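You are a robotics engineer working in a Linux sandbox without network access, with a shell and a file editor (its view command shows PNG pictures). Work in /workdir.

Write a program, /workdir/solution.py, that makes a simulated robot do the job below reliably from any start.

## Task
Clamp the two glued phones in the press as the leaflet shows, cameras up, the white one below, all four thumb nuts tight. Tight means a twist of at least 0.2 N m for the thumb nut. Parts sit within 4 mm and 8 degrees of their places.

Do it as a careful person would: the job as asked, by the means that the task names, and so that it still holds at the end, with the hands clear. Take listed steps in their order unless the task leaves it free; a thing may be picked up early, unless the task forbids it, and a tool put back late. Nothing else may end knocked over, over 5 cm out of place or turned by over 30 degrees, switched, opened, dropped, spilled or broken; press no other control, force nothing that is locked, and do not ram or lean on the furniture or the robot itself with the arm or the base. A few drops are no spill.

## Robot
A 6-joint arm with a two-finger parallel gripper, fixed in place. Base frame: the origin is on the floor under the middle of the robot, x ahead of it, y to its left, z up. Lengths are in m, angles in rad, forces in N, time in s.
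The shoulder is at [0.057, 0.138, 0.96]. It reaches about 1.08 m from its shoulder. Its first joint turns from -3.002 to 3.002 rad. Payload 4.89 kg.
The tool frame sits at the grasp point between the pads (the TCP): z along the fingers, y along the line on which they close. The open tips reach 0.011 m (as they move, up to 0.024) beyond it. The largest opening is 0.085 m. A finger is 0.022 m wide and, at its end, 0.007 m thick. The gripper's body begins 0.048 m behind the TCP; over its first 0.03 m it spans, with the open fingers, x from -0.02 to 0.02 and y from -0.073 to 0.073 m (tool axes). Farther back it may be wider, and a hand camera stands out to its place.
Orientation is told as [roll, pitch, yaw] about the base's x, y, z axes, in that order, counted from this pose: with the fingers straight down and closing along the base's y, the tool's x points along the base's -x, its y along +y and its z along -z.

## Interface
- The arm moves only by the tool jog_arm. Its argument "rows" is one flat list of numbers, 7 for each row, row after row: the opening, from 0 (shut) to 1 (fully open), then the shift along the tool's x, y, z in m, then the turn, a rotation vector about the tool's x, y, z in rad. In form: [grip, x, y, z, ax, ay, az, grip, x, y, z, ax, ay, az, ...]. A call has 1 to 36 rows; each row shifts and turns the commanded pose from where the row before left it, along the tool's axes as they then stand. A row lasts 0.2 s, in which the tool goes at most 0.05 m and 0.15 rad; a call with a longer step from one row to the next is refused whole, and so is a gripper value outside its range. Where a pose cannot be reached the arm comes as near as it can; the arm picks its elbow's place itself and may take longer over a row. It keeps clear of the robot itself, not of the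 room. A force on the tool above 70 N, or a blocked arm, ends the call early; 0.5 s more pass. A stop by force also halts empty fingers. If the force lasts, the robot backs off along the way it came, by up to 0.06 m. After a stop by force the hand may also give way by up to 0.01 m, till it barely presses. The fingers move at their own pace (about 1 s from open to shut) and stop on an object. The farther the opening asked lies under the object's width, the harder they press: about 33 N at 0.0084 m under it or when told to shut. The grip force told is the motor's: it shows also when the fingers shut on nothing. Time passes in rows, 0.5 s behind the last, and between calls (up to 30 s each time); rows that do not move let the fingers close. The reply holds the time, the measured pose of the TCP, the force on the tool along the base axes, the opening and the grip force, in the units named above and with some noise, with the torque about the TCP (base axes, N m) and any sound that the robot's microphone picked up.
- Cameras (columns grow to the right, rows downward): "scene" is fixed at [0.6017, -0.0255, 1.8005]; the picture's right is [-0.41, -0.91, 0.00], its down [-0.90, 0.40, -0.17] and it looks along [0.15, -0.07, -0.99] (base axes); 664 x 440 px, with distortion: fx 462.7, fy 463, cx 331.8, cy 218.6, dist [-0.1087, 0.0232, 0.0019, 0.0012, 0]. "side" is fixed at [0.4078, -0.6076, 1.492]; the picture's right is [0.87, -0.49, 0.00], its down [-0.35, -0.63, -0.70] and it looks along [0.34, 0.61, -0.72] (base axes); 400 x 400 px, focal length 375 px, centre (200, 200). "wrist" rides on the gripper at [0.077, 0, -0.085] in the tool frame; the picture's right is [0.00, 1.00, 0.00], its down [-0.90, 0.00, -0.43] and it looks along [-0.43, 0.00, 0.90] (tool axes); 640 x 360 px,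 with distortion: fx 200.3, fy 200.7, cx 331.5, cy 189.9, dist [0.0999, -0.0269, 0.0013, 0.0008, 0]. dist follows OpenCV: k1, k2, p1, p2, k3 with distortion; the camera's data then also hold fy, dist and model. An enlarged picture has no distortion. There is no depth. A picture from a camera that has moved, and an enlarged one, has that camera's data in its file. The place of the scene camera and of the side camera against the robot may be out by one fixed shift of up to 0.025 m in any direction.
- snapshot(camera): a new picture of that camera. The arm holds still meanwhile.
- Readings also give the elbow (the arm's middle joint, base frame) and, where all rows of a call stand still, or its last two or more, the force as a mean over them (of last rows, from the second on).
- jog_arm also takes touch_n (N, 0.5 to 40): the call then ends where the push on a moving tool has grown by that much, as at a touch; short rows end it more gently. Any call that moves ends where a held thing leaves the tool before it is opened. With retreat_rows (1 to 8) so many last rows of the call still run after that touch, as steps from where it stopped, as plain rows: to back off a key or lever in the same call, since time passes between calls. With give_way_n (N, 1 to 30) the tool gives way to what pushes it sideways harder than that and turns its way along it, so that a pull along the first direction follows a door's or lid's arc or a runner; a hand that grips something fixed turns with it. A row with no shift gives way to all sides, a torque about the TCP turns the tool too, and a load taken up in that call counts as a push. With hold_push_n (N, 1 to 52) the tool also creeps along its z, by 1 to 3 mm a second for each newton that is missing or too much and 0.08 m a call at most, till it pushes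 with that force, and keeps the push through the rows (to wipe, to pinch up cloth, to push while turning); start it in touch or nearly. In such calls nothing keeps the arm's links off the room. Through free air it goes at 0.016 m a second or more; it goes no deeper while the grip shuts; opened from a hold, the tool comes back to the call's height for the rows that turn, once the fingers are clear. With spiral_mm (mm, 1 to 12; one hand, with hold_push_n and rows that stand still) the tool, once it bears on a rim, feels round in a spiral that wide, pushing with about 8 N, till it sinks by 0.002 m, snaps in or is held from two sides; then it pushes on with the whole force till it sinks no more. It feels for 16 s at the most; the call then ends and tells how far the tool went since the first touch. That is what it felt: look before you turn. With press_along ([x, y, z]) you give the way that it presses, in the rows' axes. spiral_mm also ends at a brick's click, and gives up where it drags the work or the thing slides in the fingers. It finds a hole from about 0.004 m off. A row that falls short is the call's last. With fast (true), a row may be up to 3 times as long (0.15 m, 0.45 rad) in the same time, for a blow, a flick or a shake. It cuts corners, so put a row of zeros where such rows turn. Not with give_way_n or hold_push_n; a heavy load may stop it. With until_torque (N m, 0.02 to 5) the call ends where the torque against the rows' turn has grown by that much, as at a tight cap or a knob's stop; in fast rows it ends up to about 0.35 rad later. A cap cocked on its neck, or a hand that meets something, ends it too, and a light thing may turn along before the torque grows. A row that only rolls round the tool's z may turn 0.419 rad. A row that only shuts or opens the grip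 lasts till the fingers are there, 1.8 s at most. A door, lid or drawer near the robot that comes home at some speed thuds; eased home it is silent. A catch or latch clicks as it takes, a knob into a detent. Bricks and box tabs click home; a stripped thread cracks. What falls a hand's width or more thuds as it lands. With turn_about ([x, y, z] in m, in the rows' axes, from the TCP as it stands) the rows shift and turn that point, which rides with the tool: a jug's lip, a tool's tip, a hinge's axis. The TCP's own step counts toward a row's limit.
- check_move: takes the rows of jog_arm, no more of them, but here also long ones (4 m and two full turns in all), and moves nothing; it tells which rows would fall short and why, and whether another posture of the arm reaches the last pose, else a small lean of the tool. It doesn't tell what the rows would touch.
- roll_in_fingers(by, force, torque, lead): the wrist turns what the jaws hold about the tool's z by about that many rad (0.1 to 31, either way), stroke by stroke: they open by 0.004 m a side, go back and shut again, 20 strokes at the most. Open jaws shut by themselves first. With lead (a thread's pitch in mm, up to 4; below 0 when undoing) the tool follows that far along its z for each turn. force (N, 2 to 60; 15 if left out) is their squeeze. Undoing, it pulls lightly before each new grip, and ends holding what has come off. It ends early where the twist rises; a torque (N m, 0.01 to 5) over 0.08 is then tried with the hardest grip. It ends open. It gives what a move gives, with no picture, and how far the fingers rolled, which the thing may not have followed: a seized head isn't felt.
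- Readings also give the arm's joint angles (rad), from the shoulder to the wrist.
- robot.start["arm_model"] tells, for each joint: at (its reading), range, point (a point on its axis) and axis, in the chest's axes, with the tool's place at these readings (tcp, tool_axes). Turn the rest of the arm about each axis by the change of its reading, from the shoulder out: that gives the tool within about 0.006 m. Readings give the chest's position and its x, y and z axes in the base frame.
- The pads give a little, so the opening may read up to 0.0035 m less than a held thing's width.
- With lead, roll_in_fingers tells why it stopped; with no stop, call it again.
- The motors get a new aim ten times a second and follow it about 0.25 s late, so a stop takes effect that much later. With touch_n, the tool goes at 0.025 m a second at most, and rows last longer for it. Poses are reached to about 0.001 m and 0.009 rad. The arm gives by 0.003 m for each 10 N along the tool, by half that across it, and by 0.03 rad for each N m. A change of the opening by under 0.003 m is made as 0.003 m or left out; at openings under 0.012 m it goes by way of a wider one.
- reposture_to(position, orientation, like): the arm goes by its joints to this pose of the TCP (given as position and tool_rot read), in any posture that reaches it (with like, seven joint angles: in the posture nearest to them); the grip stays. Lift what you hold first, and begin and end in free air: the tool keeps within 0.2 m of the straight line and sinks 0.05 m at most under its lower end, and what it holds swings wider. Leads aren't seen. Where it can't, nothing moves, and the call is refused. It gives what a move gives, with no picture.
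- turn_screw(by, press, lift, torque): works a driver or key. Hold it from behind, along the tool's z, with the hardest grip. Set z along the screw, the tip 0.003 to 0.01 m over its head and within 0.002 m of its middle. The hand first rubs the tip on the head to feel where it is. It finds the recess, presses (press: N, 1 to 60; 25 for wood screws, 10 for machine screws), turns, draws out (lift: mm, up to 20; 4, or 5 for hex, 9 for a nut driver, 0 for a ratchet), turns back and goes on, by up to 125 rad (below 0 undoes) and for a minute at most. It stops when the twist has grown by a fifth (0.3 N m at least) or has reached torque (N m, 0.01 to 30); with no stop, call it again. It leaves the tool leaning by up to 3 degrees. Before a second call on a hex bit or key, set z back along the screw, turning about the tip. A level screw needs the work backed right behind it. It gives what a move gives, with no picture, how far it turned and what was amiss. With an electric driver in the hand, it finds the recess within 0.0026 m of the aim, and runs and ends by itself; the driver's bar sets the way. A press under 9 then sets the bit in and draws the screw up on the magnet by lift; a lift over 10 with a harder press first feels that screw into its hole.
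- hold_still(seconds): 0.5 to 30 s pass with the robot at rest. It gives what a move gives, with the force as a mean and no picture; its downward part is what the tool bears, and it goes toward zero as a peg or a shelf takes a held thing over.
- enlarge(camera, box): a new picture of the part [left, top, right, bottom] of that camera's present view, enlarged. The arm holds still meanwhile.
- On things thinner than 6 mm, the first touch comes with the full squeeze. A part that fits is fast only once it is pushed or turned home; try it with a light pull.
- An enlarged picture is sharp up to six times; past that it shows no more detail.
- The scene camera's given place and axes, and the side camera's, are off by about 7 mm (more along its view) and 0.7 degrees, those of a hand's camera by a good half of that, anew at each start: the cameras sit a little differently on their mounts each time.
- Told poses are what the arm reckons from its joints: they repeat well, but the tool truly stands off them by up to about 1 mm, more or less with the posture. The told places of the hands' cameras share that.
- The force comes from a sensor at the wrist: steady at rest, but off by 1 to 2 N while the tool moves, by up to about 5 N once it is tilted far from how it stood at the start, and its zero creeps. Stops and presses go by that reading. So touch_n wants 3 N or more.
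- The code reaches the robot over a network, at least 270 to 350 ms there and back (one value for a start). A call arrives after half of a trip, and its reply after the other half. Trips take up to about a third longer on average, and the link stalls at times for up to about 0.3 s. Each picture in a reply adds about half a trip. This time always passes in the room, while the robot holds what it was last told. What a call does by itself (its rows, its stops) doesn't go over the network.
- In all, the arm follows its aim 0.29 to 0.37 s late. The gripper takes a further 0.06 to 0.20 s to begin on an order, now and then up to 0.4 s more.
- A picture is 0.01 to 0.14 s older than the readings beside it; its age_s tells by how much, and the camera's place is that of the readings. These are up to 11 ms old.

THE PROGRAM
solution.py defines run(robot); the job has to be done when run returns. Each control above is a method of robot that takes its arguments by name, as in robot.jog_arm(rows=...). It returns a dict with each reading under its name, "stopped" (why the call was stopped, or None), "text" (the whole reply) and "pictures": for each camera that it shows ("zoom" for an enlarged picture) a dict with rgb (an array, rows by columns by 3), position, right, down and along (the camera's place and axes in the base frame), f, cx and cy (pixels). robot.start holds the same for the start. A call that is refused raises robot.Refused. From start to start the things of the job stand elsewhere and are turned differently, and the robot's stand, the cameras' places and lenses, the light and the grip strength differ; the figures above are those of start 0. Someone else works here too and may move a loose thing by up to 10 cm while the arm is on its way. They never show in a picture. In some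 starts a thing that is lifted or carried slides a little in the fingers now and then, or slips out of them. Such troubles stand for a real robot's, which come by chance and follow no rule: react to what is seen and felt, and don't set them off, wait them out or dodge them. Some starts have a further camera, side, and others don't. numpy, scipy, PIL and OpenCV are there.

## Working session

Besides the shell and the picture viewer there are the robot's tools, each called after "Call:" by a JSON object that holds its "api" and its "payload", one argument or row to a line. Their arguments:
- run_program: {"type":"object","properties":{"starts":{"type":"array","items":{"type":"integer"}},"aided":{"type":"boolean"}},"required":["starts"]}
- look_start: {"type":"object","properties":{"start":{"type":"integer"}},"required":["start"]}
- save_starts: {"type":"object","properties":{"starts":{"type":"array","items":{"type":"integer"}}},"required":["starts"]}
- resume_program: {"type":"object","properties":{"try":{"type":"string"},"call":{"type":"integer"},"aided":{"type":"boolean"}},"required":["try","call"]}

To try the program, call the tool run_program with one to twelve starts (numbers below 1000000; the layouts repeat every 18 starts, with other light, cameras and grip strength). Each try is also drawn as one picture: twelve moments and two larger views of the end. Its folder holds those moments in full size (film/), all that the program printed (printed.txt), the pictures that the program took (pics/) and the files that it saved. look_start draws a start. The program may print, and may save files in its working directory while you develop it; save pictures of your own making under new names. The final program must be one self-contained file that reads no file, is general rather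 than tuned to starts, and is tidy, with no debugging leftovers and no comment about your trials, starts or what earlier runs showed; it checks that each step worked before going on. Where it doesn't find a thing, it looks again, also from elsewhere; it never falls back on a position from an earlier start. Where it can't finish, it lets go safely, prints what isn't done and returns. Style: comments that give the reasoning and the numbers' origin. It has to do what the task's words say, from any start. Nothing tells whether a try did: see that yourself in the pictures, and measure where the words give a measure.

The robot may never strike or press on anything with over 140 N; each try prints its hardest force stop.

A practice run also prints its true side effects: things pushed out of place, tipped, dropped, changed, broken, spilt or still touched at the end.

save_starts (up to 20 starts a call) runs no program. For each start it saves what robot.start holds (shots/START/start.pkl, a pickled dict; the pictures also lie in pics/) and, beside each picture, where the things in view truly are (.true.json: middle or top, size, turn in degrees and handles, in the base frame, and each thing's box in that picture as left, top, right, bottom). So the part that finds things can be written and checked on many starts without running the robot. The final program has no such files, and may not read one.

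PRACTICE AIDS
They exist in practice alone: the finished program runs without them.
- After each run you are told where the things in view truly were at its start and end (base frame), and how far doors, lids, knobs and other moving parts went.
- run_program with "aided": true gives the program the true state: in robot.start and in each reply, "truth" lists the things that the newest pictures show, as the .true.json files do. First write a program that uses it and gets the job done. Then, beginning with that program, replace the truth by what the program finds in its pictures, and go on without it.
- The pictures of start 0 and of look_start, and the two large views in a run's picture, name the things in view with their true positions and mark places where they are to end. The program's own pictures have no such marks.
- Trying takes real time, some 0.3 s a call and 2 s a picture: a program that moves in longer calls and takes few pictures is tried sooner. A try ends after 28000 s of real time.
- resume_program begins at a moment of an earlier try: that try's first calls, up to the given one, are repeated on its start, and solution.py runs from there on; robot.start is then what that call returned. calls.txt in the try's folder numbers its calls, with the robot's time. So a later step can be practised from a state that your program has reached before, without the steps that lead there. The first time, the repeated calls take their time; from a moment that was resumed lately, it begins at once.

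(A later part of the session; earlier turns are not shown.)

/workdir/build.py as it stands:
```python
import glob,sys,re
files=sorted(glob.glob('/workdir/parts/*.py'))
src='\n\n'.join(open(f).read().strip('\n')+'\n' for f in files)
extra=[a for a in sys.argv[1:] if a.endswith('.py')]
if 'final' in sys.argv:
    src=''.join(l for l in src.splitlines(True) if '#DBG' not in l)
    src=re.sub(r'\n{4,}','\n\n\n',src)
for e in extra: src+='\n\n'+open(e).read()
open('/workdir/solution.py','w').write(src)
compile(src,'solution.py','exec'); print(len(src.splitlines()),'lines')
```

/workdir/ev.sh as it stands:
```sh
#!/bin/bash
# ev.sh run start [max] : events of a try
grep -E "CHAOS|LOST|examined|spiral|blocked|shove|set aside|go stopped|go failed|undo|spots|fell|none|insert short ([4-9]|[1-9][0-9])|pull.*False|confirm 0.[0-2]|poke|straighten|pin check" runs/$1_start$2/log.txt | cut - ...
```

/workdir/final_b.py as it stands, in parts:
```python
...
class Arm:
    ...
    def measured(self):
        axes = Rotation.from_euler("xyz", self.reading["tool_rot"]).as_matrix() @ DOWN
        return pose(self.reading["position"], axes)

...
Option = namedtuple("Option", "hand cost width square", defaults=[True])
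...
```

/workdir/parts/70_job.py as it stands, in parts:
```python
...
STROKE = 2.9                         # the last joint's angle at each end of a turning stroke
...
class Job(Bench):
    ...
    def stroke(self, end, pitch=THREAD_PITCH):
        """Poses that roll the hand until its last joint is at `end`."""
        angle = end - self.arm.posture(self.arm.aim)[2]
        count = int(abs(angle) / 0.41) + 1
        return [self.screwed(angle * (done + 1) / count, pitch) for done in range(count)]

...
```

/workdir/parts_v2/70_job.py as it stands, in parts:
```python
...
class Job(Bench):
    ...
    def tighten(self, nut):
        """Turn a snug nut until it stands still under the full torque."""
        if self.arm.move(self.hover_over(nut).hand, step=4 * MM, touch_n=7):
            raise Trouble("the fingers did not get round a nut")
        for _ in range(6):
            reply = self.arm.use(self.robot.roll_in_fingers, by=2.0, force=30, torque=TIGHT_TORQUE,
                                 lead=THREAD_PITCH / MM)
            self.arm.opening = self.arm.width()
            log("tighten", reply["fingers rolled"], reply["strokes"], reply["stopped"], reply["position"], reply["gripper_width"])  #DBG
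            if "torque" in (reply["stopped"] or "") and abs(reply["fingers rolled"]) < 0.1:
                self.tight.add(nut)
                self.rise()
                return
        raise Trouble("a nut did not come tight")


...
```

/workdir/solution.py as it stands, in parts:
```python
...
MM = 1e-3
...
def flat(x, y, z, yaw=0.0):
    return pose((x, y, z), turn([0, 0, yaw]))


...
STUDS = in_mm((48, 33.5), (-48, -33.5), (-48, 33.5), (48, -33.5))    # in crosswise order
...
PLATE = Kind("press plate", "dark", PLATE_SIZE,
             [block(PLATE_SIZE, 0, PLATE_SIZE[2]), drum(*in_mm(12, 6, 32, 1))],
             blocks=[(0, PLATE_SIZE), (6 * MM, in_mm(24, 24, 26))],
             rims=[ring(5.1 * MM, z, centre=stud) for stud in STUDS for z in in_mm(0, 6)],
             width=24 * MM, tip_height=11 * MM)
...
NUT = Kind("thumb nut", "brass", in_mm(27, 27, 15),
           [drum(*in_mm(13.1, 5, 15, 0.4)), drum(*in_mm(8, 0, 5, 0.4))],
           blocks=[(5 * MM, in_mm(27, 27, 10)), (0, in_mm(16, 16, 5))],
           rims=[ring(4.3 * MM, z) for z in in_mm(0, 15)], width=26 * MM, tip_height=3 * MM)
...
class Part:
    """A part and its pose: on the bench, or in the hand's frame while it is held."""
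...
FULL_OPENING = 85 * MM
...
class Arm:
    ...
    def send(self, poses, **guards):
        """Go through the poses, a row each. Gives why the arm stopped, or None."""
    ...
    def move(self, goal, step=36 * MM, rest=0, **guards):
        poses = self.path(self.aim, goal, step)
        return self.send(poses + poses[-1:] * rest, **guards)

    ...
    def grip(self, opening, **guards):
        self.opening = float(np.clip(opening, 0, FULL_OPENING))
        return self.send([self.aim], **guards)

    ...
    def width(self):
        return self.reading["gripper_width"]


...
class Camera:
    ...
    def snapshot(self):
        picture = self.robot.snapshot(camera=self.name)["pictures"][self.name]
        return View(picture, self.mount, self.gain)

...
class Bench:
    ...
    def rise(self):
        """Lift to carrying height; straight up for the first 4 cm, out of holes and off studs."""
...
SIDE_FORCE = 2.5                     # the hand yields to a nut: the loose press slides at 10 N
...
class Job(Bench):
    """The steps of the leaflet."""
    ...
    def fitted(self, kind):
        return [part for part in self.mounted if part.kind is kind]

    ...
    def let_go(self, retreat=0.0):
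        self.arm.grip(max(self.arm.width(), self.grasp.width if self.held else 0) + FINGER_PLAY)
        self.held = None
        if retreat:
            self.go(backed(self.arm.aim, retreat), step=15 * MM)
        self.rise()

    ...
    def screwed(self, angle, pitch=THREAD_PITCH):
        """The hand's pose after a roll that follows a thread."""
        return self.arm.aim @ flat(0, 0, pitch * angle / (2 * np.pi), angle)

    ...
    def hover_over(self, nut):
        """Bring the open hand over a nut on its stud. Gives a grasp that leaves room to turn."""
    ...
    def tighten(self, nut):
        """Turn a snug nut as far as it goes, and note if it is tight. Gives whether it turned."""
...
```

```bash
cd /workdir; for s in 102 117 123 126; do echo "== $s leave: $(grep -c 'leave edge' runs/039_start$s/log.txt)"; ./ev.sh 039 $s 30 130; done; grep -E " tight |tighten stroke|tighten stopped|CRACK" runs/039_start102/log.txt | cut -c1-260
```

```text
== 102 leave: 3
 119.3 go stopped: stopped in row 5: the held thing left the tool; the commanded pose is  0.0464
 119.3 LOST silicone pad 0.0464 [-331.7 -128.8  113. ] [-175.8  -38.    -0.2] stopped in row 5: the held thing left the tool; the 
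 140.9 examined silicone pad [-332. -129.] score 0.97 at [-331.8 -130.     4. ] lean 0 s013 
 160.2 LOST silicone pad 0.0464 [-313.2 -121.7   22.2] [-175.7  -38.3   -0.2] 
 182.3 examined silicone pad [-332. -130.] score 0.78 at [-255.4 -191.3    4. ] lean 0 s014 
 208.7 examined silicone pad [-255. -191.] score 0.87 at [-255.5 -191.1    4. ] lean 0 s015 
 260.9 pin check 0.93 tint 1.00 lean 0.5 [0.1 0.5] s017 
 267.1 pin check 0.88 tint 1.00 lean 0.6 [ 0.5 -0.3] s018 
== 117 leave: 8
== 123 leave: 7
 192.4 go stopped: stopped in row 7: the held thing left the tool; the commanded pose is  0.0439
 192.4 LOST silicone pad 0.0439 [ -1.3  -0.8 146.9] [  -0.4 -179.9   -0.2] stopped in row 7: the held thing left the tool; the com
 219.3 examined silicone pad [-2. -1.] score 0.84 at [-45.7   2.8  57.6] lean 37 s019 
 240.6   best of 2: none
 250.0 set aside short -2.7 lean 7 at [-221. -107.    8.] True
 277.0 examined silicone pad [-221. -107.] score 0.88 at [-220.5 -107.4    4. ] lean 0 s020 
 318.7 pin check 0.94 tint 1.00 lean 0.1 [-0.1  0.1] s022 
 324.9 pin check 0.88 tint 1.00 lean 0.8 [-0.2 -0.7] s023 
 788.4 go stopped: stopped in row 1: the held thing left the tool; the commanded pose is  0.0168
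 788.4 LOST thumb nut 0.0168 [  94.8 -169.2   49. ] [-177.3   30.8   -0.4] stopped in row 1: the held thing left the tool; the com
 812.0 examined thumb nut [  95. -169.] score 0.94 at [  94.2 -171.4   10. ] lean 0 s053 
 834.3 LOST thumb nut 0.0168 [  94.4 -171.5   62.8] [ -89.5 -156.    -0.3] stopped in row 8: the held thing left the tool; the com
 863.2 examined thumb nut [  94. -171.] score 0.96 at [  97.3 -168.4   10. ] lean 0 s054 
== 126 leave: 5
 218.4 insert short 46.4 stopped in row 4: the force on the tool changed by [0.1, -0.2, -1.5] 0.0568
 237.0 pin check 0.88 tint 0.90 lean 1.0 [0.6 0.6] s024 
 243.2 pin check 0.65 tint 0.99 lean 0.8 [-0.2 -0.7] s025 
 278.5 examined silicone pad [-323.   53.] score 0.98 at [-330.6  120.3    4. ] lean 0 s028 
1001.4 tight 6/29 6/29 5/29 6/29 4/29 11/29 6/25 -4/17 10/10 14/10 17/10 18/10 20/10 23/14 26/14 33/14 32/14 34/14 35/14 23/21 21/29 12/29 -4/25 -3/17 26/14 31/14 24/25 16/29 7/29 5/25 -6/17 33/14 26/21 [0.7728, -0.1265, 0.8379] [0.9, 0.5, -1.5]
1052.9 tight 15/29 6/29 -3/21 10/14 14/10 17/10 20/10 19/10 22/10 22/14 25/14 29/14 28/14 29/14 34/14 24/25 18/29 13/29 7/25 -8/17 34/14 24/21 [0.7052, -0.0312, 0.838] [0.0, -0.8, 0.2]
1112.6 tight 1/25 1/25 1/25 1/25 2/25 3/25 5/25 5/25 8/25 9/25 13/25 16/25 16/25 17/29 9/29 1/21 9/14 19/10 27/14 27/14 30/14 26/17 22/25 18/29 10/29 5/25 -6/14 25/14 21/25 [0.7718, -0.0303, 0.8378] [-1.9, 2.0, -0.5]
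1161.7 tight 3/14 0/14 -1/14 1/14 3/14 4/14 10/14 12/14 15/10 16/10 20/10 32/14 30/14 37/14 22/21 21/29 14/29 2/25 0/17 26/10 26/21 [0.705, -0.1272, 0.8377] [0.9, -3.4, -0.3]
1193.7 tight -4/17 10/10 15/10 36/14 29/25 21/29 12/29 3/25 -7/14 38/14 32/25 [0.7734, -0.1259, 0.8377] [3.2, 0.7, -3.2]
1232.2 tight 8/29 3/25 -6/14 8/10 13/10 18/10 24/10 29/14 32/14 24/25 19/29 11/29 0/25 -7/17 37/14 22/21 [0.7057, -0.0311, 0.838] [1.0, -3.1, -2.4]
1272.7 tight 15/29 5/25 -16/17 28/14 24/25 17/29 14/29 7/25 -3/17 30/14 28/21 22/29 16/29 7/25 1/17 21/10 28/21 [0.7726, -0.0314, 0.8377] [4.2, -2.0, -0.5]
1306.5 tight 2/21 19/10 22/10 28/14 32/14 26/17 21/25 20/29 13/29 -1/21 4/14 26/17 22/25 [0.7054, -0.127, 0.8374] [1.7, -0.3, -0.4]
1336.4 tight 11/29 3/25 -8/14 39/14 27/25 20/29 16/29 3/25 -5/14 40/14 28/25 [0.7727, -0.1268, 0.8376] [3.1, 1.1, -3.8]
1368.4 tight 6/25 -4/17 27/10 30/14 36/14 26/25 20/29 17/29 7/25 -2/17 29/14 27/21 [0.7055, -0.0314, 0.8378] [2.3, -2.6, -0.1]
1398.6 tight 10/29 1/25 -12/17 25/10 27/21 17/29 15/29 4/29 -4/21 23/10 30/21 [0.7725, -0.0314, 0.8381] [3.0, -2.6, -2.8]
1435.0 tight 22/21 16/29 14/29 8/25 -2/17 22/10 40/14 31/17 24/25 20/29 7/29 5/25 -5/14 32/14 26/25 [0.7048, -0.1267, 0.8377] [0.4, -2.4, -2.3]
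1465.3 tight 8/29 5/25 -6/17 40/14 29/25 23/29 11/29 6/25 -5/14 41/14 28/25 [0.7722, -0.1263, 0.8375] [1.5, 1.9, 0.1]
1497.2 tight 23/29 10/29 10/29 -3/21 24/10 27/14 21/25 17/29 9/29 3/25 -7/17 31/14 24/21 [0.7053, -0.0313, 0.8373] [0.2, -0.7, -0.3]
1528.1 tight 18/29 9/29 2/21 20/10 30/17 23/25 14/29 8/29 0/21 14/14 30/17 22/25 [0.7729, -0.0305, 0.8379] [2.5, 0.9, -1.2]
1555.2 tight -6/17 21/14 22/21 19/29 10/29 3/25 0/17 27/10 30/21 [0.7047, -0.1268, 0.8376] [-3.7, -0.8, -2.6]
```

```bash
cd /workdir && cat xtight.py; cat parts/15_debug.py | cut -c1-200 | sed -n 1,44p; for r in 025 028 031 032 039; do for d in runs/${r}_start*; do echo -n "$(basename $d | sed 's/_start/:/')=$(grep -c ' tight ' $d/log.txt)/$(grep -m1 'tighten: idle' $d/log.txt | awk '{print $6}') "; done; done; echo; tail -5 runs/039_start102/calls.txt; grep -n "press \[" runs/039_start102/log.txt | cut -c1-200
```

```text
def run(robot):
    job = Job.__new__(Job)
    job.robot = robot
    job.arm = arm = Arm(robot); job.arm.opening = job.arm.width()
    _DBG["arm"] = job.arm
    job.level = 0.7297
    job.press = flat(0.7398, -0.0804 if arm.aim[1, 3] < -0.06 else 0.0207, 0.7297, -np.pi / 2)
    job.mat = np.array([[-0.35, -0.25], [0.33, 0.13]])
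    job.rack = None; job.surroundings = []; job.loose = []; job.held = None; job.clue = None
    job.mounted = [Part(PLATE, job.press @ flat(0, 0, 0.062))] + [Part(NUT, job.press @ flat(*stud, 0.082)) for stud in STUDS]
    def nut_truth(nut):
        t = robot.snapshot(camera="wrist").get("truth") or []
        t = [x for x in t if "nut" in str(x.get("name"))]
        x = min(t, key=lambda x: np.hypot(*(np.array(x["centre"][:2]) - nut.frame[:2, 3])))
        return x["yaw"], x["foot_top_z"]
    job.tight = {}
    for _ in range(4):
        turned = []
        for nut in job.fitted(NUT):
            turned.append(job.tighten(nut))
            log("RESULT", turned[-1], job.tight[nut], nut_truth(nut))
        if not any(turned): break
    for nut in job.fitted(NUT):
        arm.move(job.hover_over(nut).hand, step=4 * MM, touch_n=7)
        arm.grip(0)
        arm.send([job.screwed(0.1 * (i + 1), 0) for i in range(30)])
        log("DYN", nut_truth(nut))
        job.let_go()
import time as _time  #DBG
_DBG = {"arm": None, "n": 0, "t0": _time.time()}  #DBG
def log(*a):  #DBG
    t = _DBG["arm"].reading["time_s"] if _DBG["arm"] else 0  #DBG
    with open("log.txt", "a") as f: print(f"{t:6.1f}", *a, file=f)  #DBG
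def show(f):  #DBG
    return f"{np.round(f[:3, 3] / MM, 1)} {np.round(Rotation.from_matrix(f[:3, :3]).as_rotvec() / DEG, 1)}"  #DBG
def sketch(view, items, tag):  #DBG
    im = np.clip(view.rgb[:, :, ::-1], 0, 255).astype(np.uint8).copy()  #DBG
    im[view.clear == 0, 1] = np.minimum(im[view.clear == 0, 1].astype(int) + 25, 255)  #DBG
    for kind, fr in items:  #DBG
        for u in view.project(apply(fr, contour(view, kind, fr)[0])):  #DBG
            if abs(u).max() < 5000: cv2.circle(im, (int(round(u[0])), int(round(u[1]))), 1, (255, 0, 255), -1)  #DBG
    _DBG["n"] += 1  #DBG
    cv2.imwrite(f"s{_DBG['n']:03d}_{tag.replace(' ', '_')}.jpg", im)  #DBG
    return f"s{_DBG['n']:03d}"  #DBG
def sheet(views, part):  #DBG
    ims = []  #DBG
    for view in views:  #DBG
        im = np.clip(view.rgb[:, :, ::-1], 0, 255).astype(np.uint8).copy()  #DBG
        for u in view.project(apply(part.frame, contour(view, part.kind, part.frame, 60)[0])):  #DBG
            if abs(u).max() < 5000: cv2.circle(im, (int(round(u[0])), int(round(u[1]))), 0 if part.kind.round else 1, (255, 0, 255), -1)  #DBG
        ims.append(cv2.resize(im, (640, 358))[:, 140:500])  #DBG
    _DBG["n"] += 1  #DBG
    cv2.imwrite(f"s{_DBG['n']:03d}_found.jpg", np.hstack(ims))  #DBG
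    return f"s{_DBG['n']:03d}"  #DBG
def dump(kind, spot, views, job, seats):  #DBG
    import pickle  #DBG
    vs = [dict(vars(v), rgb=np.clip(v.rgb, 0, 255).astype(np.uint8), soft=None) for v in views]  #DBG
    parts = lambda ps: [(p.kind.name, p.frame, p.strayed) for p in ps]  #DBG
    pickle.dump(dict(seats=seats, kind=kind.name, spot=spot, views=vs, loose=parts(job.loose), mounted=parts(job.mounted), rack=job.rack and job.rack.frame, press=job.press, mat=job.mat, surroundings=
def check_truth(part):  #DBG
    things = [t for t in _DBG.get("truth") or [] if part.kind.name.split()[-1] in str(t.get("name"))]  #DBG
    if not things: return ""  #DBG
    c = apply(part.frame, UP * max(z + s[2] for z, s in part.kind.blocks) / 2)  #DBG
    t = min(things, key=lambda t: np.linalg.norm(t["centre"] - c))  #DBG
    return f"TRUTH off {np.round((c - t['centre']) / MM)} tilt {t.get('tilt')}"  #DBG
def final_truth(job):  #DBG
    if job.press is None or job.held is not None or not job.robot.start.get("truth"): return  #DBG
    truth = job.robot.snapshot(camera="wrist").get("truth") or []  #DBG
    job.park(job.press[:3, 3])  #DBG
    truth += job.robot.snapshot(camera="scene").get("truth") or []  #DBG
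    rows = {(t["name"][-5:], *np.round(apply(inverse(job.press), t["centre"]) / MM).astype(int).tolist(), t.get("tilt")) for t in truth}  #DBG
    log("FINAL", " ".join(str(r).replace(" ", "").replace("'", "") for r in sorted(rows, key=lambda r: r[3]) if abs(r[1]) < 90 and abs(r[2]) < 50))  #DBG
025:66=8/42.2 025:67=8/39.3 025:68=8/30.4 025:69=8/42.2 025:70=8/32.7 025:71=8/24.6 025:72=8/43.8 025:73=8/32.9 025:74=8/22.8 025:75=8/41.4 025:76=8/36.0 025:77=8/41.3 028:56=8/41.0 028:58=8/36.4 028:64=8/23.5 028:73=8/33.3 028:78=8/36.5 028:79=8/43.8 028:80=8/28.5 028:81=8/42.7 028:82=8/25.2 028:83=8/35.1 028:84=16/35.8 028:85=8/33.6 031:58=8/37.1 031:64=8/23.9 031:84=16/36.0 031:86=12/30.3 031:87=8/42.3 031:88=8/41.6 031:89=0/ 031:90=8/41.6 031:91=8/21.0 031:92=8/23.5 031:93=8/22.5 031:94=8/36.1 032:200=8/39.2 032:201=8/29.2 032:202=8/41.4 032:203=8/28.7 032:204=8/28.5 032:205=8/36.7 032:89=8/36.0 032:95=8/20.5 032:96=8/21.4 032:97=8/31.9 032:98=8/33.0 032:99=8/22.1 039:102=16/23.2 039:117=12/20.4 039:123=8/37.6 039:126=8/33.5 
812 1555.2 s jog_arm
813 1558.3 s jog_arm
814 1559.9 s jog_arm
815 1561.2 s jog_arm
816 1565.8 s jog_arm
9:  35.4 press [738.8 -78.8 729. ] [ -0.  -0. -90.] mount [ 0.3 -1.   1.6] [0.  0.1 0. ] scene [10.5  0.9 11. ] [ 0.   0.  -0.1]
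```

```bash
cd /workdir && cat > xtight2.py <<'E'


def _setup(robot):
    robot.start["pictures"] = {c: robot.snapshot(camera=c)["pictures"][c] for c in ("scene", "wrist")}
    job = Job(robot); job.arm.opening = min(job.arm.width(), FULL_OPENING)
    job.level = 0.729
    job.press = flat(0.7388, -0.0788, 0.729, -np.pi / 2)
    job.mat = np.array([[-0.29, -0.22], [0.29, 0.13]])
    job.mounted = [Part(PLATE, job.press @ flat(0, 0, 0.062))] + [Part(NUT, job.press @ flat(*stud, 0.082)) for stud in STUDS]
    return job


def _truth(job, nut):
    t = job.robot.snapshot(camera="wrist").get("truth") or []
    t = [x for x in t if "nut" in str(x.get("name"))]
    x = min(t, key=lambda x: np.hypot(*(np.array(x["centre"][:2]) - nut.frame[:2, 3])))
    return x


def run(robot):
    job = _setup(robot); arm = job.arm
    def say(tag, nut):
        x = _truth(job, nut); print(tag, x["yaw"], x["centre"], x.get("foot_top_z"))
    for nut in job.fitted(NUT):
        job.hover_over(nut); job.rise(); say("before", nut)
    print(_truth(job, nut))
    for nut in job.fitted(NUT):
        print(job.tighten(nut), end=" "); say("round5", nut)
    for speed, fast in ((0.2, False), (0.41, False)):
        for nut in job.fitted(NUT):
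            arm.move(job.hover_over(nut).hand, step=4 * MM, touch_n=7)
            arm.grip(0, give_way_n=SIDE_FORCE)
            stopped = arm.send([job.screwed(speed * (i + 1), 0) for i in range(int(3.3 / speed))])
            print(stopped, "crack" in arm.reading["text"], end=" ")
            job.let_go(); say("dyn %.2f" % speed, nut)
E
python3 build.py xtight2.py
```

```text
2296 lines
```

Call:
{"api": "resume_program", "payload": {
  "try": "039_start102",
  "call": 816,
  "aided": true
}}

```text
start 102: the program ran to its end; ended at 1857 s after 158 calls; force stops 0; side effects: none; picture: runs/040_start102/film.png
truly, at the start (base frame, m): silicone pad middle [0.611, 0.253, 0.734], turned 115.0 degrees; glued phone middle [0.581, -0.206, 0.735], turned -84.0 degrees; silicone pad middle [0.979, 0.219, 0.734], turned -21.0 degrees; glued phone middle [0.667, -0.304, 0.735], turned -93.0 degrees; silicone pad middle [0.736, 0.201, 0.734], turned 79.0 degrees; press plate middle [0.787, -0.305, 0.746], turned -104.0 degrees; stop pin middle [0.845, 0.145, 0.761], turned -90.0 degrees; stop pin middle [0.845, 0.105, 0.761], turned -90.0 degrees; buffer sleeve middle [0.591, -0.084, 0.737], turned -85.0 degrees; buffer sleeve middle [0.645, -0.104, 0.737], turned -56.0 degrees; buffer sleeve middle [0.592, 0.042, 0.737], turned -25.0 degrees; buffer sleeve middle [0.837, -0.139, 0.737], turned 165.0 degrees; thumb nut middle [0.651, 0.131, 0.737], turned 3.0 degrees; thumb nut middle [0.785, 0.094, 0.737], turned 75.0 degrees; thumb nut middle [0.69, 0.063, 0.737], turned 29.0 degrees; thumb nut middle [0.522, -0.342, 0.737], turned 44.0 degrees
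truly, at the end (base frame, m): silicone pad middle [0.74, -0.078, 0.751], turned 89.0 degrees; glued phone middle [0.74, -0.078, 0.76], turned -91.0 degrees; silicone pad middle [0.74, -0.079, 0.787], turned -91.0 degrees; glued phone middle [0.739, -0.08, 0.778], turned -91.0 degrees; silicone pad middle [0.74, -0.077, 0.769], turned 89.0 degrees; press plate middle [0.74, -0.078, 0.807], turned -91.0 degrees; stop pin middle [0.738, -0.149, 0.763], turned -101.0 degrees; stop pin middle [0.74, -0.008, 0.763], turned -102.0 degrees; buffer sleeve middle [0.706, -0.03, 0.806], turned -94.0 degrees; buffer sleeve middle [0.774, -0.031, 0.806], turned -50.0 degrees; buffer sleeve middle [0.773, -0.127, 0.806], turned -40.0 degrees; buffer sleeve middle [0.706, -0.126, 0.806], turned 145.0 degrees; thumb nut middle [0.706, -0.031, 0.821], turned 122.0 degrees; thumb nut middle [0.705, -0.127, 0.82], turned 55.0 degrees; thumb nut middle [0.773, -0.031, 0.821], turned -40.0 degrees; thumb nut middle [0.772, -0.127, 0.82], turned -89.0 degrees
before -89.0 [0.772, -0.127, 0.82] [0.813, 0.828]
before 129.0 [0.706, -0.031, 0.821] [0.813, 0.828]
before -39.0 [0.773, -0.031, 0.821] [0.813, 0.828]
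before 58.0 [0.705, -0.127, 0.82] [0.813, 0.828]
{'name': 'thumb nut', 'centre': [0.705, -0.127, 0.82], 'size': [0.027, 0.027, 0.015], 'yaw': 58.0, 'tilt': 0, 'foot_top_z': [0.813, 0.828]}
False round5 -89.0 [0.772, -0.127, 0.82] [0.813, 0.828]
False round5 123.0 [0.706, -0.031, 0.821] [0.813, 0.828]
False round5 -40.0 [0.773, -0.031, 0.821] [0.813, 0.828]
False round5 55.0 [0.705, -0.127, 0.82] [0.813, 0.828]
None False dyn 0.20 -89.0 [0.772, -0.127, 0.82] [0.813, 0.828]
None False dyn 0.20 122.0 [0.706, -0.031, 0.821] [0.813, 0.828]
None False dyn 0.20 -40.0 [0.773, -0.031, 0.821] [0.813, 0.828]
None False dyn 0.20 55.0 [0.705, -0.127, 0.82] [0.813, 0.828]
None False dyn 0.41 -89.0 [0.772, -0.127, 0.82] [0.813, 0.828]
None False dyn 0.41 122.0 [0.706, -0.031, 0.821] [0.813, 0.828]
None False dyn 0.41 -40.0 [0.773, -0.031, 0.821] [0.813, 0.828]
None False dyn 0.41 55.0 [0.705, -0.127, 0.82] [0.813, 0.828]
```

```bash
cd /workdir; grep -hE "RESULT|DYN" runs/026_start66/log.txt | cut -c1-80; echo; grep -hE " tight |stroke over" runs/025_start66/log.txt | cut -c1-250; echo; grep -hE " tight |stroke over" runs/031_start84/log.txt | cut -c1-230 | sed 's/\[.*//'; echo; grep -hE " tight |stroke over" runs/040_start102/log.txt | cut -c1-230| sed 's/\[.*//'; echo;  grep -hE " tight |stroke over" runs/039_start117/log.txt | sed 's/\[.*//'
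```

```text
 880.0 RESULT True (-86.0, [0.813, 0.828])
 949.3 RESULT True (63.0, [0.813, 0.828])
1012.6 RESULT True (-80.0, [0.813, 0.828])
1073.2 RESULT True (143.0, [0.813, 0.828])
1105.9 RESULT True (-86.0, [0.813, 0.828])
1144.2 RESULT True (15.0, [0.813, 0.828])
1177.2 RESULT True (-80.0, [0.813, 0.828])
1211.0 RESULT True (118.0, [0.813, 0.828])
1255.7 DYN 0.41 0.5 stopped in row 3: the torque grew by the amou (-66.0, [0.813
1262.8 DYN 0.41 0.65 - (-86.0, [0.813, 0.828]) False [0.5, 0.4, -0.7]
1270.3 DYN 0.41 0.8 - (-86.0, [0.813, 0.828]) False [0.0, 0.5, -0.7]
1279.1 DYN 0.41 1.0 - (-86.0, [0.813, 0.828]) False [-1.4, -0.5, -0.9]
1287.0 DYN 0.15 0.5 stopped in row 4: the torque grew by the amou (-86.0, [0.813
1294.8 DYN 0.15 0.65 stopped in row 9: the torque grew by the amou (-86.0, [0.81
1303.8 DYN 0.15 0.8 - (-86.0, [0.813, 0.828]) False [-0.1, -0.3, -0.4]
1349.2 DYN 0.41 0.5 stopped in row 3: the torque grew by the amou (14.0, [0.813,
1356.5 DYN 0.41 0.65 - (14.0, [0.813, 0.828]) False [1.7, 2.1, -0.8]
1364.5 DYN 0.41 0.8 - (14.0, [0.813, 0.828]) False [2.2, 3.8, -0.3]
1373.2 DYN 0.41 1.0 - (14.0, [0.813, 0.828]) False [0.7, 4.4, -0.3]
1381.4 DYN 0.15 0.5 stopped in row 3: the torque grew by the amou (14.0, [0.813,
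1388.9 DYN 0.15 0.65 stopped in row 9: the torque grew by the amou (14.0, [0.813
1398.0 DYN 0.15 0.8 - (14.0, [0.813, 0.828]) False [0.2, 3.3, -0.9]
1432.7 DYN 0.41 0.5 stopped in row 3: the torque grew by the amou (-80.0, [0.813
1439.6 DYN 0.41 0.65 - (-80.0, [0.813, 0.828]) False [0.0, 0.0, 0.0]
1447.2 DYN 0.41 0.8 - (-80.0, [0.813, 0.828]) False [-0.2, -0.1, 0.3]
1454.6 DYN 0.41 1.0 - (-80.0, [0.813, 0.828]) False [-0.5, -0.2, -0.1]
1461.3 DYN 0.15 0.5 stopped in row 4: the torque grew by the amou (-80.0, [0.813
1467.6 DYN 0.15 0.65 stopped in row 4: the torque grew by the amou (-80.0, [0.81
1476.5 DYN 0.15 0.8 - (-80.0, [0.813, 0.828]) False [-0.2, -0.4, -0.2]
1510.5 DYN 0.41 0.5 stopped in row 3: the torque grew by the amou (118.0, [0.813
1517.8 DYN 0.41 0.65 - (118.0, [0.813, 0.828]) False [-1.0, -3.1, -0.1]
1526.3 DYN 0.41 0.8 - (118.0, [0.813, 0.828]) False [0.2, 0.0, -4.5]
1535.3 DYN 0.41 1.0 - (118.0, [0.813, 0.828]) False [-1.3, -1.0, -0.2]
1543.0 DYN 0.15 0.5 stopped in row 6: the torque grew by the amou (118.0, [0.813
1552.3 DYN 0.15 0.65 - (118.0, [0.813, 0.828]) False [-1.8, 0.8, 0.2]
1563.1 DYN 0.15 0.8 - (118.0, [0.813, 0.828]) False [-0.3, -0.5, 0.4]

 873.5 tight 3/27 1/27 5/27 6/27 8/27 9/27 10/27 12/27 18/27 17/27 10/25 -2/20 16/8 18/8 23/8 29/8 27/8 32/8 29/13 24/13 38/13 32/13 44/13 55/15 42/25 [0.7731, -0.1281, 0.838] [-1.7, -0.4, -1.0]
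 923.8 tight 9/8 12/8 13/8 15/8 16/8 19/8 24/8 24/8 22/8 24/8 33/8 34/8 33/8 31/8 26/13 40/13 39/13 44/13 41/13 38/13 42/13 49/15 47/25 [0.7055, -0.0324, 0.8379] [0.5, 4.6, -0.8]
 976.0 tight 2/25 3/25 2/25 2/25 2/25 1/25 3/25 6/25 4/25 8/25 8/25 13/25 16/25 22/25 22/25 28/25 32/25 27/27 17/27 7/25 -9/15 38/8 41/13 58/13 55/20 [0.7733, -0.0326, 0.838] [0.0, 3.5, -1.2]
1026.1 tight -1/13 -1/13 2/13 2/13 4/13 1/13 0/13 1/13 3/13 4/8 5/8 8/8 9/8 14/8 18/8 24/8 19/8 30/8 41/13 49/13 28/13 54/13 47/20 [0.706, -0.1285, 0.8378] [3.4, 0.8, -4.5]
1048.2 tight 17/27 0/20 -2/13 67/13 49/25 [0.7733, -0.1288, 0.8376] [-3.6, -1.1, 0.2]
1076.6 tight -10/15 6/8 19/8 23/8 25/8 36/8 36/13 44/13 52/13 56/15 36/25 [0.706, -0.0326, 0.8377] [1.3, -1.0, -6.5]
1098.3 tight 21/27 7/25 -15/15 24/8 56/15 38/25 [0.773, -0.0324, 0.8378] [0.4, -0.6, -1.8]
1122.2 tight -11/15 13/8 40/8 34/13 47/13 47/13 49/15 40/25 [0.7057, -0.1296, 0.8378] [-3.6, -1.6, -4.5]

1071.0 tight 1/9 2/9 3/9 4/9 6/9 8/9 9/9 15/9 14/9 13/9 15/9 13/9 23/9 20/9 27/9 22/9 23/12 30/12 27/12 31/12 40/12 42/12 49/12 23/21 19/27 17/27 -1/24 -10/15 39/12 42/12 32/21 26/27 13/27 4/24 -10/15 30/9 38/15 31/24 14/27 7/27 -
1147.1 tight 19/12 17/12 19/12 23/12 27/12 22/12 29/12 27/12 26/12 35/12 34/12 36/12 35/15 21/24 23/27 14/27 3/24 -19/12 33/12 46/12 34/24 21/27 12/27 -6/24 -23/15 38/12 34/21 29/27 7/27 8/27 -5/21 20/9 25/15 30/24 
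1217.8 tight 0/27 -1/27 3/27 0/27 -2/27 1/27 2/27 0/27 2/27 1/27 2/27 6/27 3/27 7/27 9/27 11/27 16/27 16/27 5/27 2/24 -6/12 20/9 25/9 28/9 31/12 55/15 36/24 25/27 7/27 -3/21 0/12 53/15 35/24 
1287.3 tight 1/9 2/9 2/9 2/9 3/9 2/9 2/9 2/9 3/9 6/9 9/9 10/9 15/9 18/9 27/12 32/12 37/12 47/12 28/21 27/27 13/27 3/24 -8/15 28/9 47/15 39/24 21/27 11/27 -1/24 -13/12 43/12 33/24 
1317.2 tight 48/15 36/24 26/27 13/27 -2/21 17/9 48/15 36/24 
1355.1 tight -1/24 5/12 10/9 19/9 20/9 27/9 34/12 39/12 40/12 33/24 30/27 10/27 3/24 -14/15 51/12 40/21 
1382.2 tight 1/12 50/15 35/24 21/27 13/27 -4/21 7/12 51/15 37/24 
1424.0 tight 26/9 31/12 38/12 43/12 34/21 16/27 19/27 3/24 -11/21 25/9 39/15 29/24 20/27 14/27 -4/24 -1/12 45/15 29/24 
1451.9 tight 40/15 34/24 21/27 6/27 -8/21 13/9 45/15 33/24 
1486.8 tight 0/24 -7/15 14/12 37/12 41/12 44/15 29/24 20/27 7/27 0/21 -1/12 44/15 31/24 
1514.9 tight 5/12 56/15 32/24 24/27 9/27 -4/21 1/12 55/15 37/24 
1560.5 tight 22/27 12/27 -2/24 -7/15 45/12 44/15 30/24 21/27 11/27 0/24 -18/12 46/12 32/21 23/27 14/27 3/24 -10/15 17/12 41/21 29/27 
1588.8 tight 47/15 35/24 20/27 13/27 -4/21 13/9 49/15 37/24 
1615.2 tight 29/24 16/27 11/27 0/24 -11/12 41/12 35/21 28/24 
1642.8 tight 1/12 49/15 35/24 21/27 11/27 -5/21 -1/12 53/15 37/24 
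1677.9 tight 35/21 31/24 21/27 9/27 -6/21 18/9 49/15 32/24 20/27 9/27 -6/21 15/9 44/21 

1617.0 tight 14/29 8/25 -4/17 46/14 30/25 23/29 5/29 5/25 -5/17 46/14 28/25 
1643.7 tight 29/17 27/25 16/29 12/29 5/25 -6/14 33/14 27/25 
1676.7 tight 21/29 6/29 -4/21 6/14 29/17 23/25 16/29 7/29 5/21 11/14 30/17 24/25 
1714.2 tight 0/21 24/10 31/21 21/25 19/29 6/29 -2/21 17/10 28/17 23/25 14/29 10/29 -3/21 10/14 32/17 21/25 

 931.8 tight 4/21 3/21 1/21 1/21 2/21 2/21 3/21 3/21 4/21 6/21 7/21 5/21 7/21 10/21 10/21 10/21 14/21 30/21 18/27 15/27 6/24 -4/15 23/9 24/21 21/27 14/27 3/24 -3/21 23/9 26/21 
 986.4 tight 7/27 7/27 6/27 4/27 9/27 10/27 9/27 7/27 9/27 7/27 -4/24 -9/15 10/9 10/9 10/9 23/15 16/24 12/27 3/27 -2/21 6/9 25/15 17/24 
1044.8 tight -2/21 2/12 2/12 5/12 3/12 5/12 5/12 6/9 9/9 10/9 11/9 10/9 12/9 14/9 15/9 15/9 14/9 15/12 15/12 27/21 23/24 12/27 8/27 -1/21 12/9 28/21 
1106.7 tight 6/21 4/21 9/21 9/21 9/21 10/21 13/21 14/21 16/21 14/21 14/21 15/21 15/21 15/21 24/21 15/27 11/27 3/24 -2/15 29/12 26/21 19/27 9/27 4/24 -6/15 29/12 27/21 20/27 
1142.1 tight 22/27 15/27 8/27 0/9 26/9 27/21 16/27 13/27 6/27 -2/21 30/12 28/21 
1182.4 tight 6/27 -1/21 0/9 29/21 21/27 11/27 6/27 -4/21 11/9 26/15 20/24 12/27 4/27 -3/21 7/12 26/15 18/24 
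1209.7 tight 15/9 29/21 18/27 14/27 4/27 -3/21 13/9 29/21 
1236.2 tight -5/15 26/9 26/21 20/27 12/27 6/24 -3/15 29/9 27/21 
1268.9 tight 17/27 12/27 3/24 -5/21 24/9 24/21 18/27 10/27 2/24 -7/21 23/9 24/21 
1300.8 tight 6/27 -2/21 8/12 28/15 23/24 15/27 7/27 -2/21 9/9 29/15 23/24 
1326.4 tight 16/9 28/21 17/27 11/27 1/27 -4/21 14/9 26/21 
1352.8 tight -5/15 26/9 24/21 20/27 10/27 3/24 -4/15 29/9 25/21 
```

```bash
cd /workdir && python3 - <<'E'
s=open('xtight2.py').read()
s=s[:s.index('def run(robot):')]+'''def run(robot):
    job = _setup(robot); arm = job.arm
    nuts = job.fitted(NUT)
    def say(tag, nut):
        x = _truth(job, nut); print(tag, nuts.index(nut) + 1, x["yaw"], x["centre"], "crack" in arm.reading["text"])
    def take(nut):
        arm.move(job.hover_over(nut).hand, step=4 * MM, touch_n=7)
    for nut in nuts[1::2]:
        take(nut); arm.grip(0, give_way_n=SIDE_FORCE)
        arm.send([job.screwed(1.2 * (i + 1), 0) for i in range(4)] , fast=True)
        job.let_go(); say("fast", nut)
        take(nut)
        arm.reading = robot.roll_in_fingers(by=2, force=60, torque=0.6, lead=1.25); arm.aim = arm.measured(); arm.opening = arm.width()
        print(arm.reading["stopped"], end=" ")
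        job.let_go(); say("roll", nut)
        take(nut); arm.grip(0, give_way_n=SIDE_FORCE)
        arm.send([job.screwed(0.012 * (i + 1), 0) for i in range(140)])
        job.let_go(); say("creep", nut)
    for nut in nuts[0::2]:
        take(nut); job.held = nut
        job.grasp = Option(arm.aim, 0, NUT.width)
        for _ in range(1):
            arm.send(job.stroke(STROKE, pitch=0)); arm.grip(0, give_way_n=SIDE_FORCE); arm.send(job.stroke(-STROKE), give_way_n=SIDE_FORCE)
        job.held = None; job.let_go(); say("undone", nut)
    for nut in nuts[1::2] + nuts[0::2]:
        job.tighten(nut); say("tightened", nut)
'''
open('xtight2.py','w').write(s)
E
python3 build.py xtight2.py
```

```text
2306 lines
```

Call:
{"api": "resume_program", "payload": {
  "try": "039_start102",
  "call": 816,
  "aided": true
}}

```text
start 102: the program crashed; ended at 1579 s after 7 calls; force stops 0; side effects: wg nut0 is still touched; picture: runs/041_start102/film.png
truly, at the start (base frame, m): silicone pad middle [0.611, 0.253, 0.734], turned 115.0 degrees; glued phone middle [0.581, -0.206, 0.735], turned -84.0 degrees; silicone pad middle [0.979, 0.219, 0.734], turned -21.0 degrees; glued phone middle [0.667, -0.304, 0.735], turned -93.0 degrees; silicone pad middle [0.736, 0.201, 0.734], turned 79.0 degrees; press plate middle [0.787, -0.305, 0.746], turned -104.0 degrees; stop pin middle [0.845, 0.145, 0.761], turned -90.0 degrees; stop pin middle [0.845, 0.105, 0.761], turned -90.0 degrees; buffer sleeve middle [0.591, -0.084, 0.737], turned -85.0 degrees; buffer sleeve middle [0.645, -0.104, 0.737], turned -56.0 degrees; buffer sleeve middle [0.592, 0.042, 0.737], turned -25.0 degrees; buffer sleeve middle [0.837, -0.139, 0.737], turned 165.0 degrees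; thumb nut middle [0.651, 0.131, 0.737], turned 3.0 degrees; thumb nut middle [0.785, 0.094, 0.737], turned 75.0 degrees; thumb nut middle [0.69, 0.063, 0.737], turned 29.0 degrees; thumb nut middle [0.522, -0.342, 0.737], turned 44.0 degrees
truly, at the end (base frame, m): silicone pad middle [0.74, -0.078, 0.751], turned 89.0 degrees; glued phone middle [0.74, -0.078, 0.76], turned -91.0 degrees; silicone pad middle [0.739, -0.079, 0.787], turned -91.0 degrees; glued phone middle [0.739, -0.08, 0.778], turned -91.0 degrees; silicone pad middle [0.739, -0.077, 0.769], turned 89.0 degrees; press plate middle [0.74, -0.078, 0.807], turned -91.0 degrees; stop pin middle [0.738, -0.149, 0.763], turned -101.0 degrees; stop pin middle [0.739, -0.008, 0.763], turned -102.0 degrees; buffer sleeve middle [0.706, -0.03, 0.806], turned -93.0 degrees; buffer sleeve middle [0.773, -0.127, 0.806], turned -40.0 degrees; buffer sleeve middle [0.706, -0.126, 0.806], turned 146.0 degrees; thumb nut middle [0.706, -0.031, 0.821], turned 129.0 degrees; thumb nut middle [0.705, -0.127, 0.82], turned 58.0 degrees; thumb nut middle [0.773, -0.031, 0.821], turned -39.0 degrees; thumb nut middle [0.772, -0.127, 0.82], turned -89.0 degrees; press base middle [0.739, -0.079, 0.776], turned -91.0 degrees
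Traceback (most recent call last):
  File "solution.py", line 2290, in run
    arm.send([job.screwed(1.2 * (i + 1), 0) for i in range(4)] , fast=True)
    ~~~~~~~~^^^^^^^^^^^^^^^^^^^^^^^^^^^^^^^^^^^^^^^^^^^^^^^^^^^^^^^^^^^^^^^
  File "solution.py", line 941, in send
    self.reading = self.robot.jog_arm(rows=np.round(numbers, 9).ravel().tolist(), **guards)
                   ~~~~~~~~~~~~~~~~~~^^^^^^^^^^^^^^^^^^^^^^^^^^^^^^^^^^^^^^^^^^^^^^^^^^^^^^
Refused: row 1 steps farther than a row can; nothing moved
```

```bash
cd /workdir && python3 - <<'E'
s=open('xtight2.py').read()
a=s.index('        take(nut); arm.grip(0, give_way_n=SIDE_FORCE)\n        arm.send([job.screwed(1.2'); b=s.index('        take(nut)\n        arm.reading = robot.roll')
s=s[:a]+s[b:]
open('xtight2.py','w').write(s)
E
python3 build.py xtight2.py
```

```text
2303 lines
```

Call:
{"api": "resume_program", "payload": {
  "try": "039_start102",
  "call": 816,
  "aided": true
}}

```text
start 102: the program ran to its end; ended at 2026 s after 225 calls; force stops 0; side effects: none; picture: runs/042_start102/film.png
truly, at the start (base frame, m): silicone pad middle [0.611, 0.253, 0.734], turned 115.0 degrees; glued phone middle [0.581, -0.206, 0.735], turned -84.0 degrees; silicone pad middle [0.979, 0.219, 0.734], turned -21.0 degrees; glued phone middle [0.667, -0.304, 0.735], turned -93.0 degrees; silicone pad middle [0.736, 0.201, 0.734], turned 79.0 degrees; press plate middle [0.787, -0.305, 0.746], turned -104.0 degrees; stop pin middle [0.845, 0.145, 0.761], turned -90.0 degrees; stop pin middle [0.845, 0.105, 0.761], turned -90.0 degrees; buffer sleeve middle [0.591, -0.084, 0.737], turned -85.0 degrees; buffer sleeve middle [0.645, -0.104, 0.737], turned -56.0 degrees; buffer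 sleeve middle [0.592, 0.042, 0.737], turned -25.0 degrees; buffer sleeve middle [0.837, -0.139, 0.737], turned 165.0 degrees; thumb nut middle [0.651, 0.131, 0.737], turned 3.0 degrees; thumb nut middle [0.785, 0.094, 0.737], turned 75.0 degrees; thumb nut middle [0.69, 0.063, 0.737], turned 29.0 degrees; thumb nut middle [0.522, -0.342, 0.737], turned 44.0 degrees
truly, at the end (base frame, m): silicone pad middle [0.739, -0.079, 0.751], turned 89.0 degrees; glued phone middle [0.739, -0.079, 0.76], turned -90.0 degrees; silicone pad middle [0.739, -0.079, 0.787], turned -91.0 degrees; glued phone middle [0.739, -0.08, 0.778], turned -91.0 degrees; silicone pad middle [0.739, -0.077, 0.769], turned 90.0 degrees; press plate middle [0.739, -0.078, 0.807], turned -91.0 degrees; stop pin middle [0.738, -0.149, 0.763], turned -101.0 degrees; stop pin middle [0.74, -0.008, 0.763], turned -102.0 degrees; buffer sleeve middle [0.706, -0.031, 0.806], turned -98.0 degrees; buffer sleeve middle [0.774, -0.032, 0.806], turned -48.0 degrees; buffer sleeve middle [0.773, -0.128, 0.806], turned -40.0 degrees; buffer sleeve middle [0.704, -0.127, 0.806], turned 144.0 degrees; thumb nut middle [0.706, -0.031, 0.82], turned 62.0 degrees; thumb nut middle [0.705, -0.127, 0.82], turned 31.0 degrees; thumb nut middle [0.773, -0.031, 0.82], turned -48.0 degrees; thumb nut middle [0.772, -0.127, 0.82], turned -60.0 degrees
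None roll 2 123.0 [0.706, -0.031, 0.821] False
creep 2 118.0 [0.706, -0.031, 0.821] False
None roll 4 56.0 [0.705, -0.127, 0.82] False
creep 4 51.0 [0.705, -0.127, 0.82] False
undone 1 -148.0 [0.772, -0.127, 0.821] False
undone 3 -37.0 [0.773, -0.031, 0.821] False
tightened 2 38.0 [0.706, -0.031, 0.82] False
tightened 4 29.0 [0.705, -0.127, 0.82] False
tightened 1 -60.0 [0.772, -0.127, 0.82] False
tightened 3 -48.0 [0.773, -0.031, 0.82] False
```

```bash
cd /workdir; grep -hE " tight |stroke over" runs/042_start102/log.txt | sed 's/\[.*//'; for r in 024_start62 027_start74; do ls -d runs/$r; grep -hE "RESULT|DYN" runs/$r/log.txt | cut -c1-70 | tr '\n' ';'; echo; done
```

```text
1785.8 tight 9/14 6/14 5/14 6/14 12/10 10/10 9/10 13/10 14/14 22/14 29/14 18/21 15/25 8/29 1/29 -7/21 0/14 26/14 18/21 8/29 3/29 -4/25 -9/17 18/10 24/21 
1849.4 tight 4/14 7/14 11/14 17/21 18/25 8/29 -3/29 -4/25 -4/14 18/14 16/14 21/21 9/25 10/29 7/29 -8/25 -15/17 12/14 18/21 14/29 3/29 -5/25 -12/21 12/10 20/21 12/29 4/29 -2/25 -12/17 22/10 26/21 
1934.6 tighten stroke over 1/14 0/14 0/14 0/14 1/14 1/14 1/14 1/14 1/14 0/14 0/14 1/14 0/14 0/14 1/14 1/14 0/14 1/14 0/14 1/14 0/10 1/10 1/10 1/10 -2/10 1/10 4/10 3/10 2/10 11/14 6/14 17/14 16/14 15/17 13/21 3/25 -2/29 0/29 -6/29 -12/21 15/14 27/17 16/25
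1975.0 tight 16/21 23/25 19/29 9/29 -4/21 13/10 29/17 24/25 15/29 11/29 0/21 16/14 22/17 23/25 19/29 10/29 2/21 5/14 30/17 28/25 
2020.6 tight 4/25 2/21 5/14 8/14 12/14 12/10 19/10 10/10 24/14 30/14 32/14 26/17 20/25 17/29 10/29 3/21 9/14 33/17 21/25 
runs/024_start62

runs/027_start74
 941.9 RESULT True True (99.0, [0.812, 0.827]); 997.6 RESULT True True (-178.0, [0.813, 0.828]);1048.0 RESULT True True (78.0, [0.812, 0.828]);1109.0 RESULT True True (-69.0, [0.812, 0.827]);1144.5 RESULT False True (99.0, [0.812, 0.827]);1168.3 RESULT False True (-178.0, [0.813, 0.828]);1226.0 RESULT False True (78.0, [0.813, 0.828]);1258.9 RESULT False True (-69.0, [0.812, 0.827]);1275.5 DYN (99.0, [0.812, 0.827]);1298.0 DYN (-178.0, [0.813, 0.828]);1319.5 DYN (78.0, [0.812, 0.828]);1340.6 DYN (-69.0, [0.812, 0.827]);
```

```bash
cd /workdir && python3 - <<'E'
p='parts/70_job.py'; s=open(p).read()
old='''        for _ in range(4):
            turned = '''
assert old in s
s=s.replace(old,'''        for _ in range(6):
            turned = ''')
open(p,'w').write(s)
E
python3 build.py final; cp solution.py final_c.py; awk 'length>100' solution.py | wc -l; grep -nE "DBG|_time|pickle|open\(|truth|[^.]log\(" solution.py; diff final_a.py solution.py | grep -c '^[<>]'; python3 -c "import ast;ast.parse(open('solution.py').read())"
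```

```text
2157 lines
0
36
```

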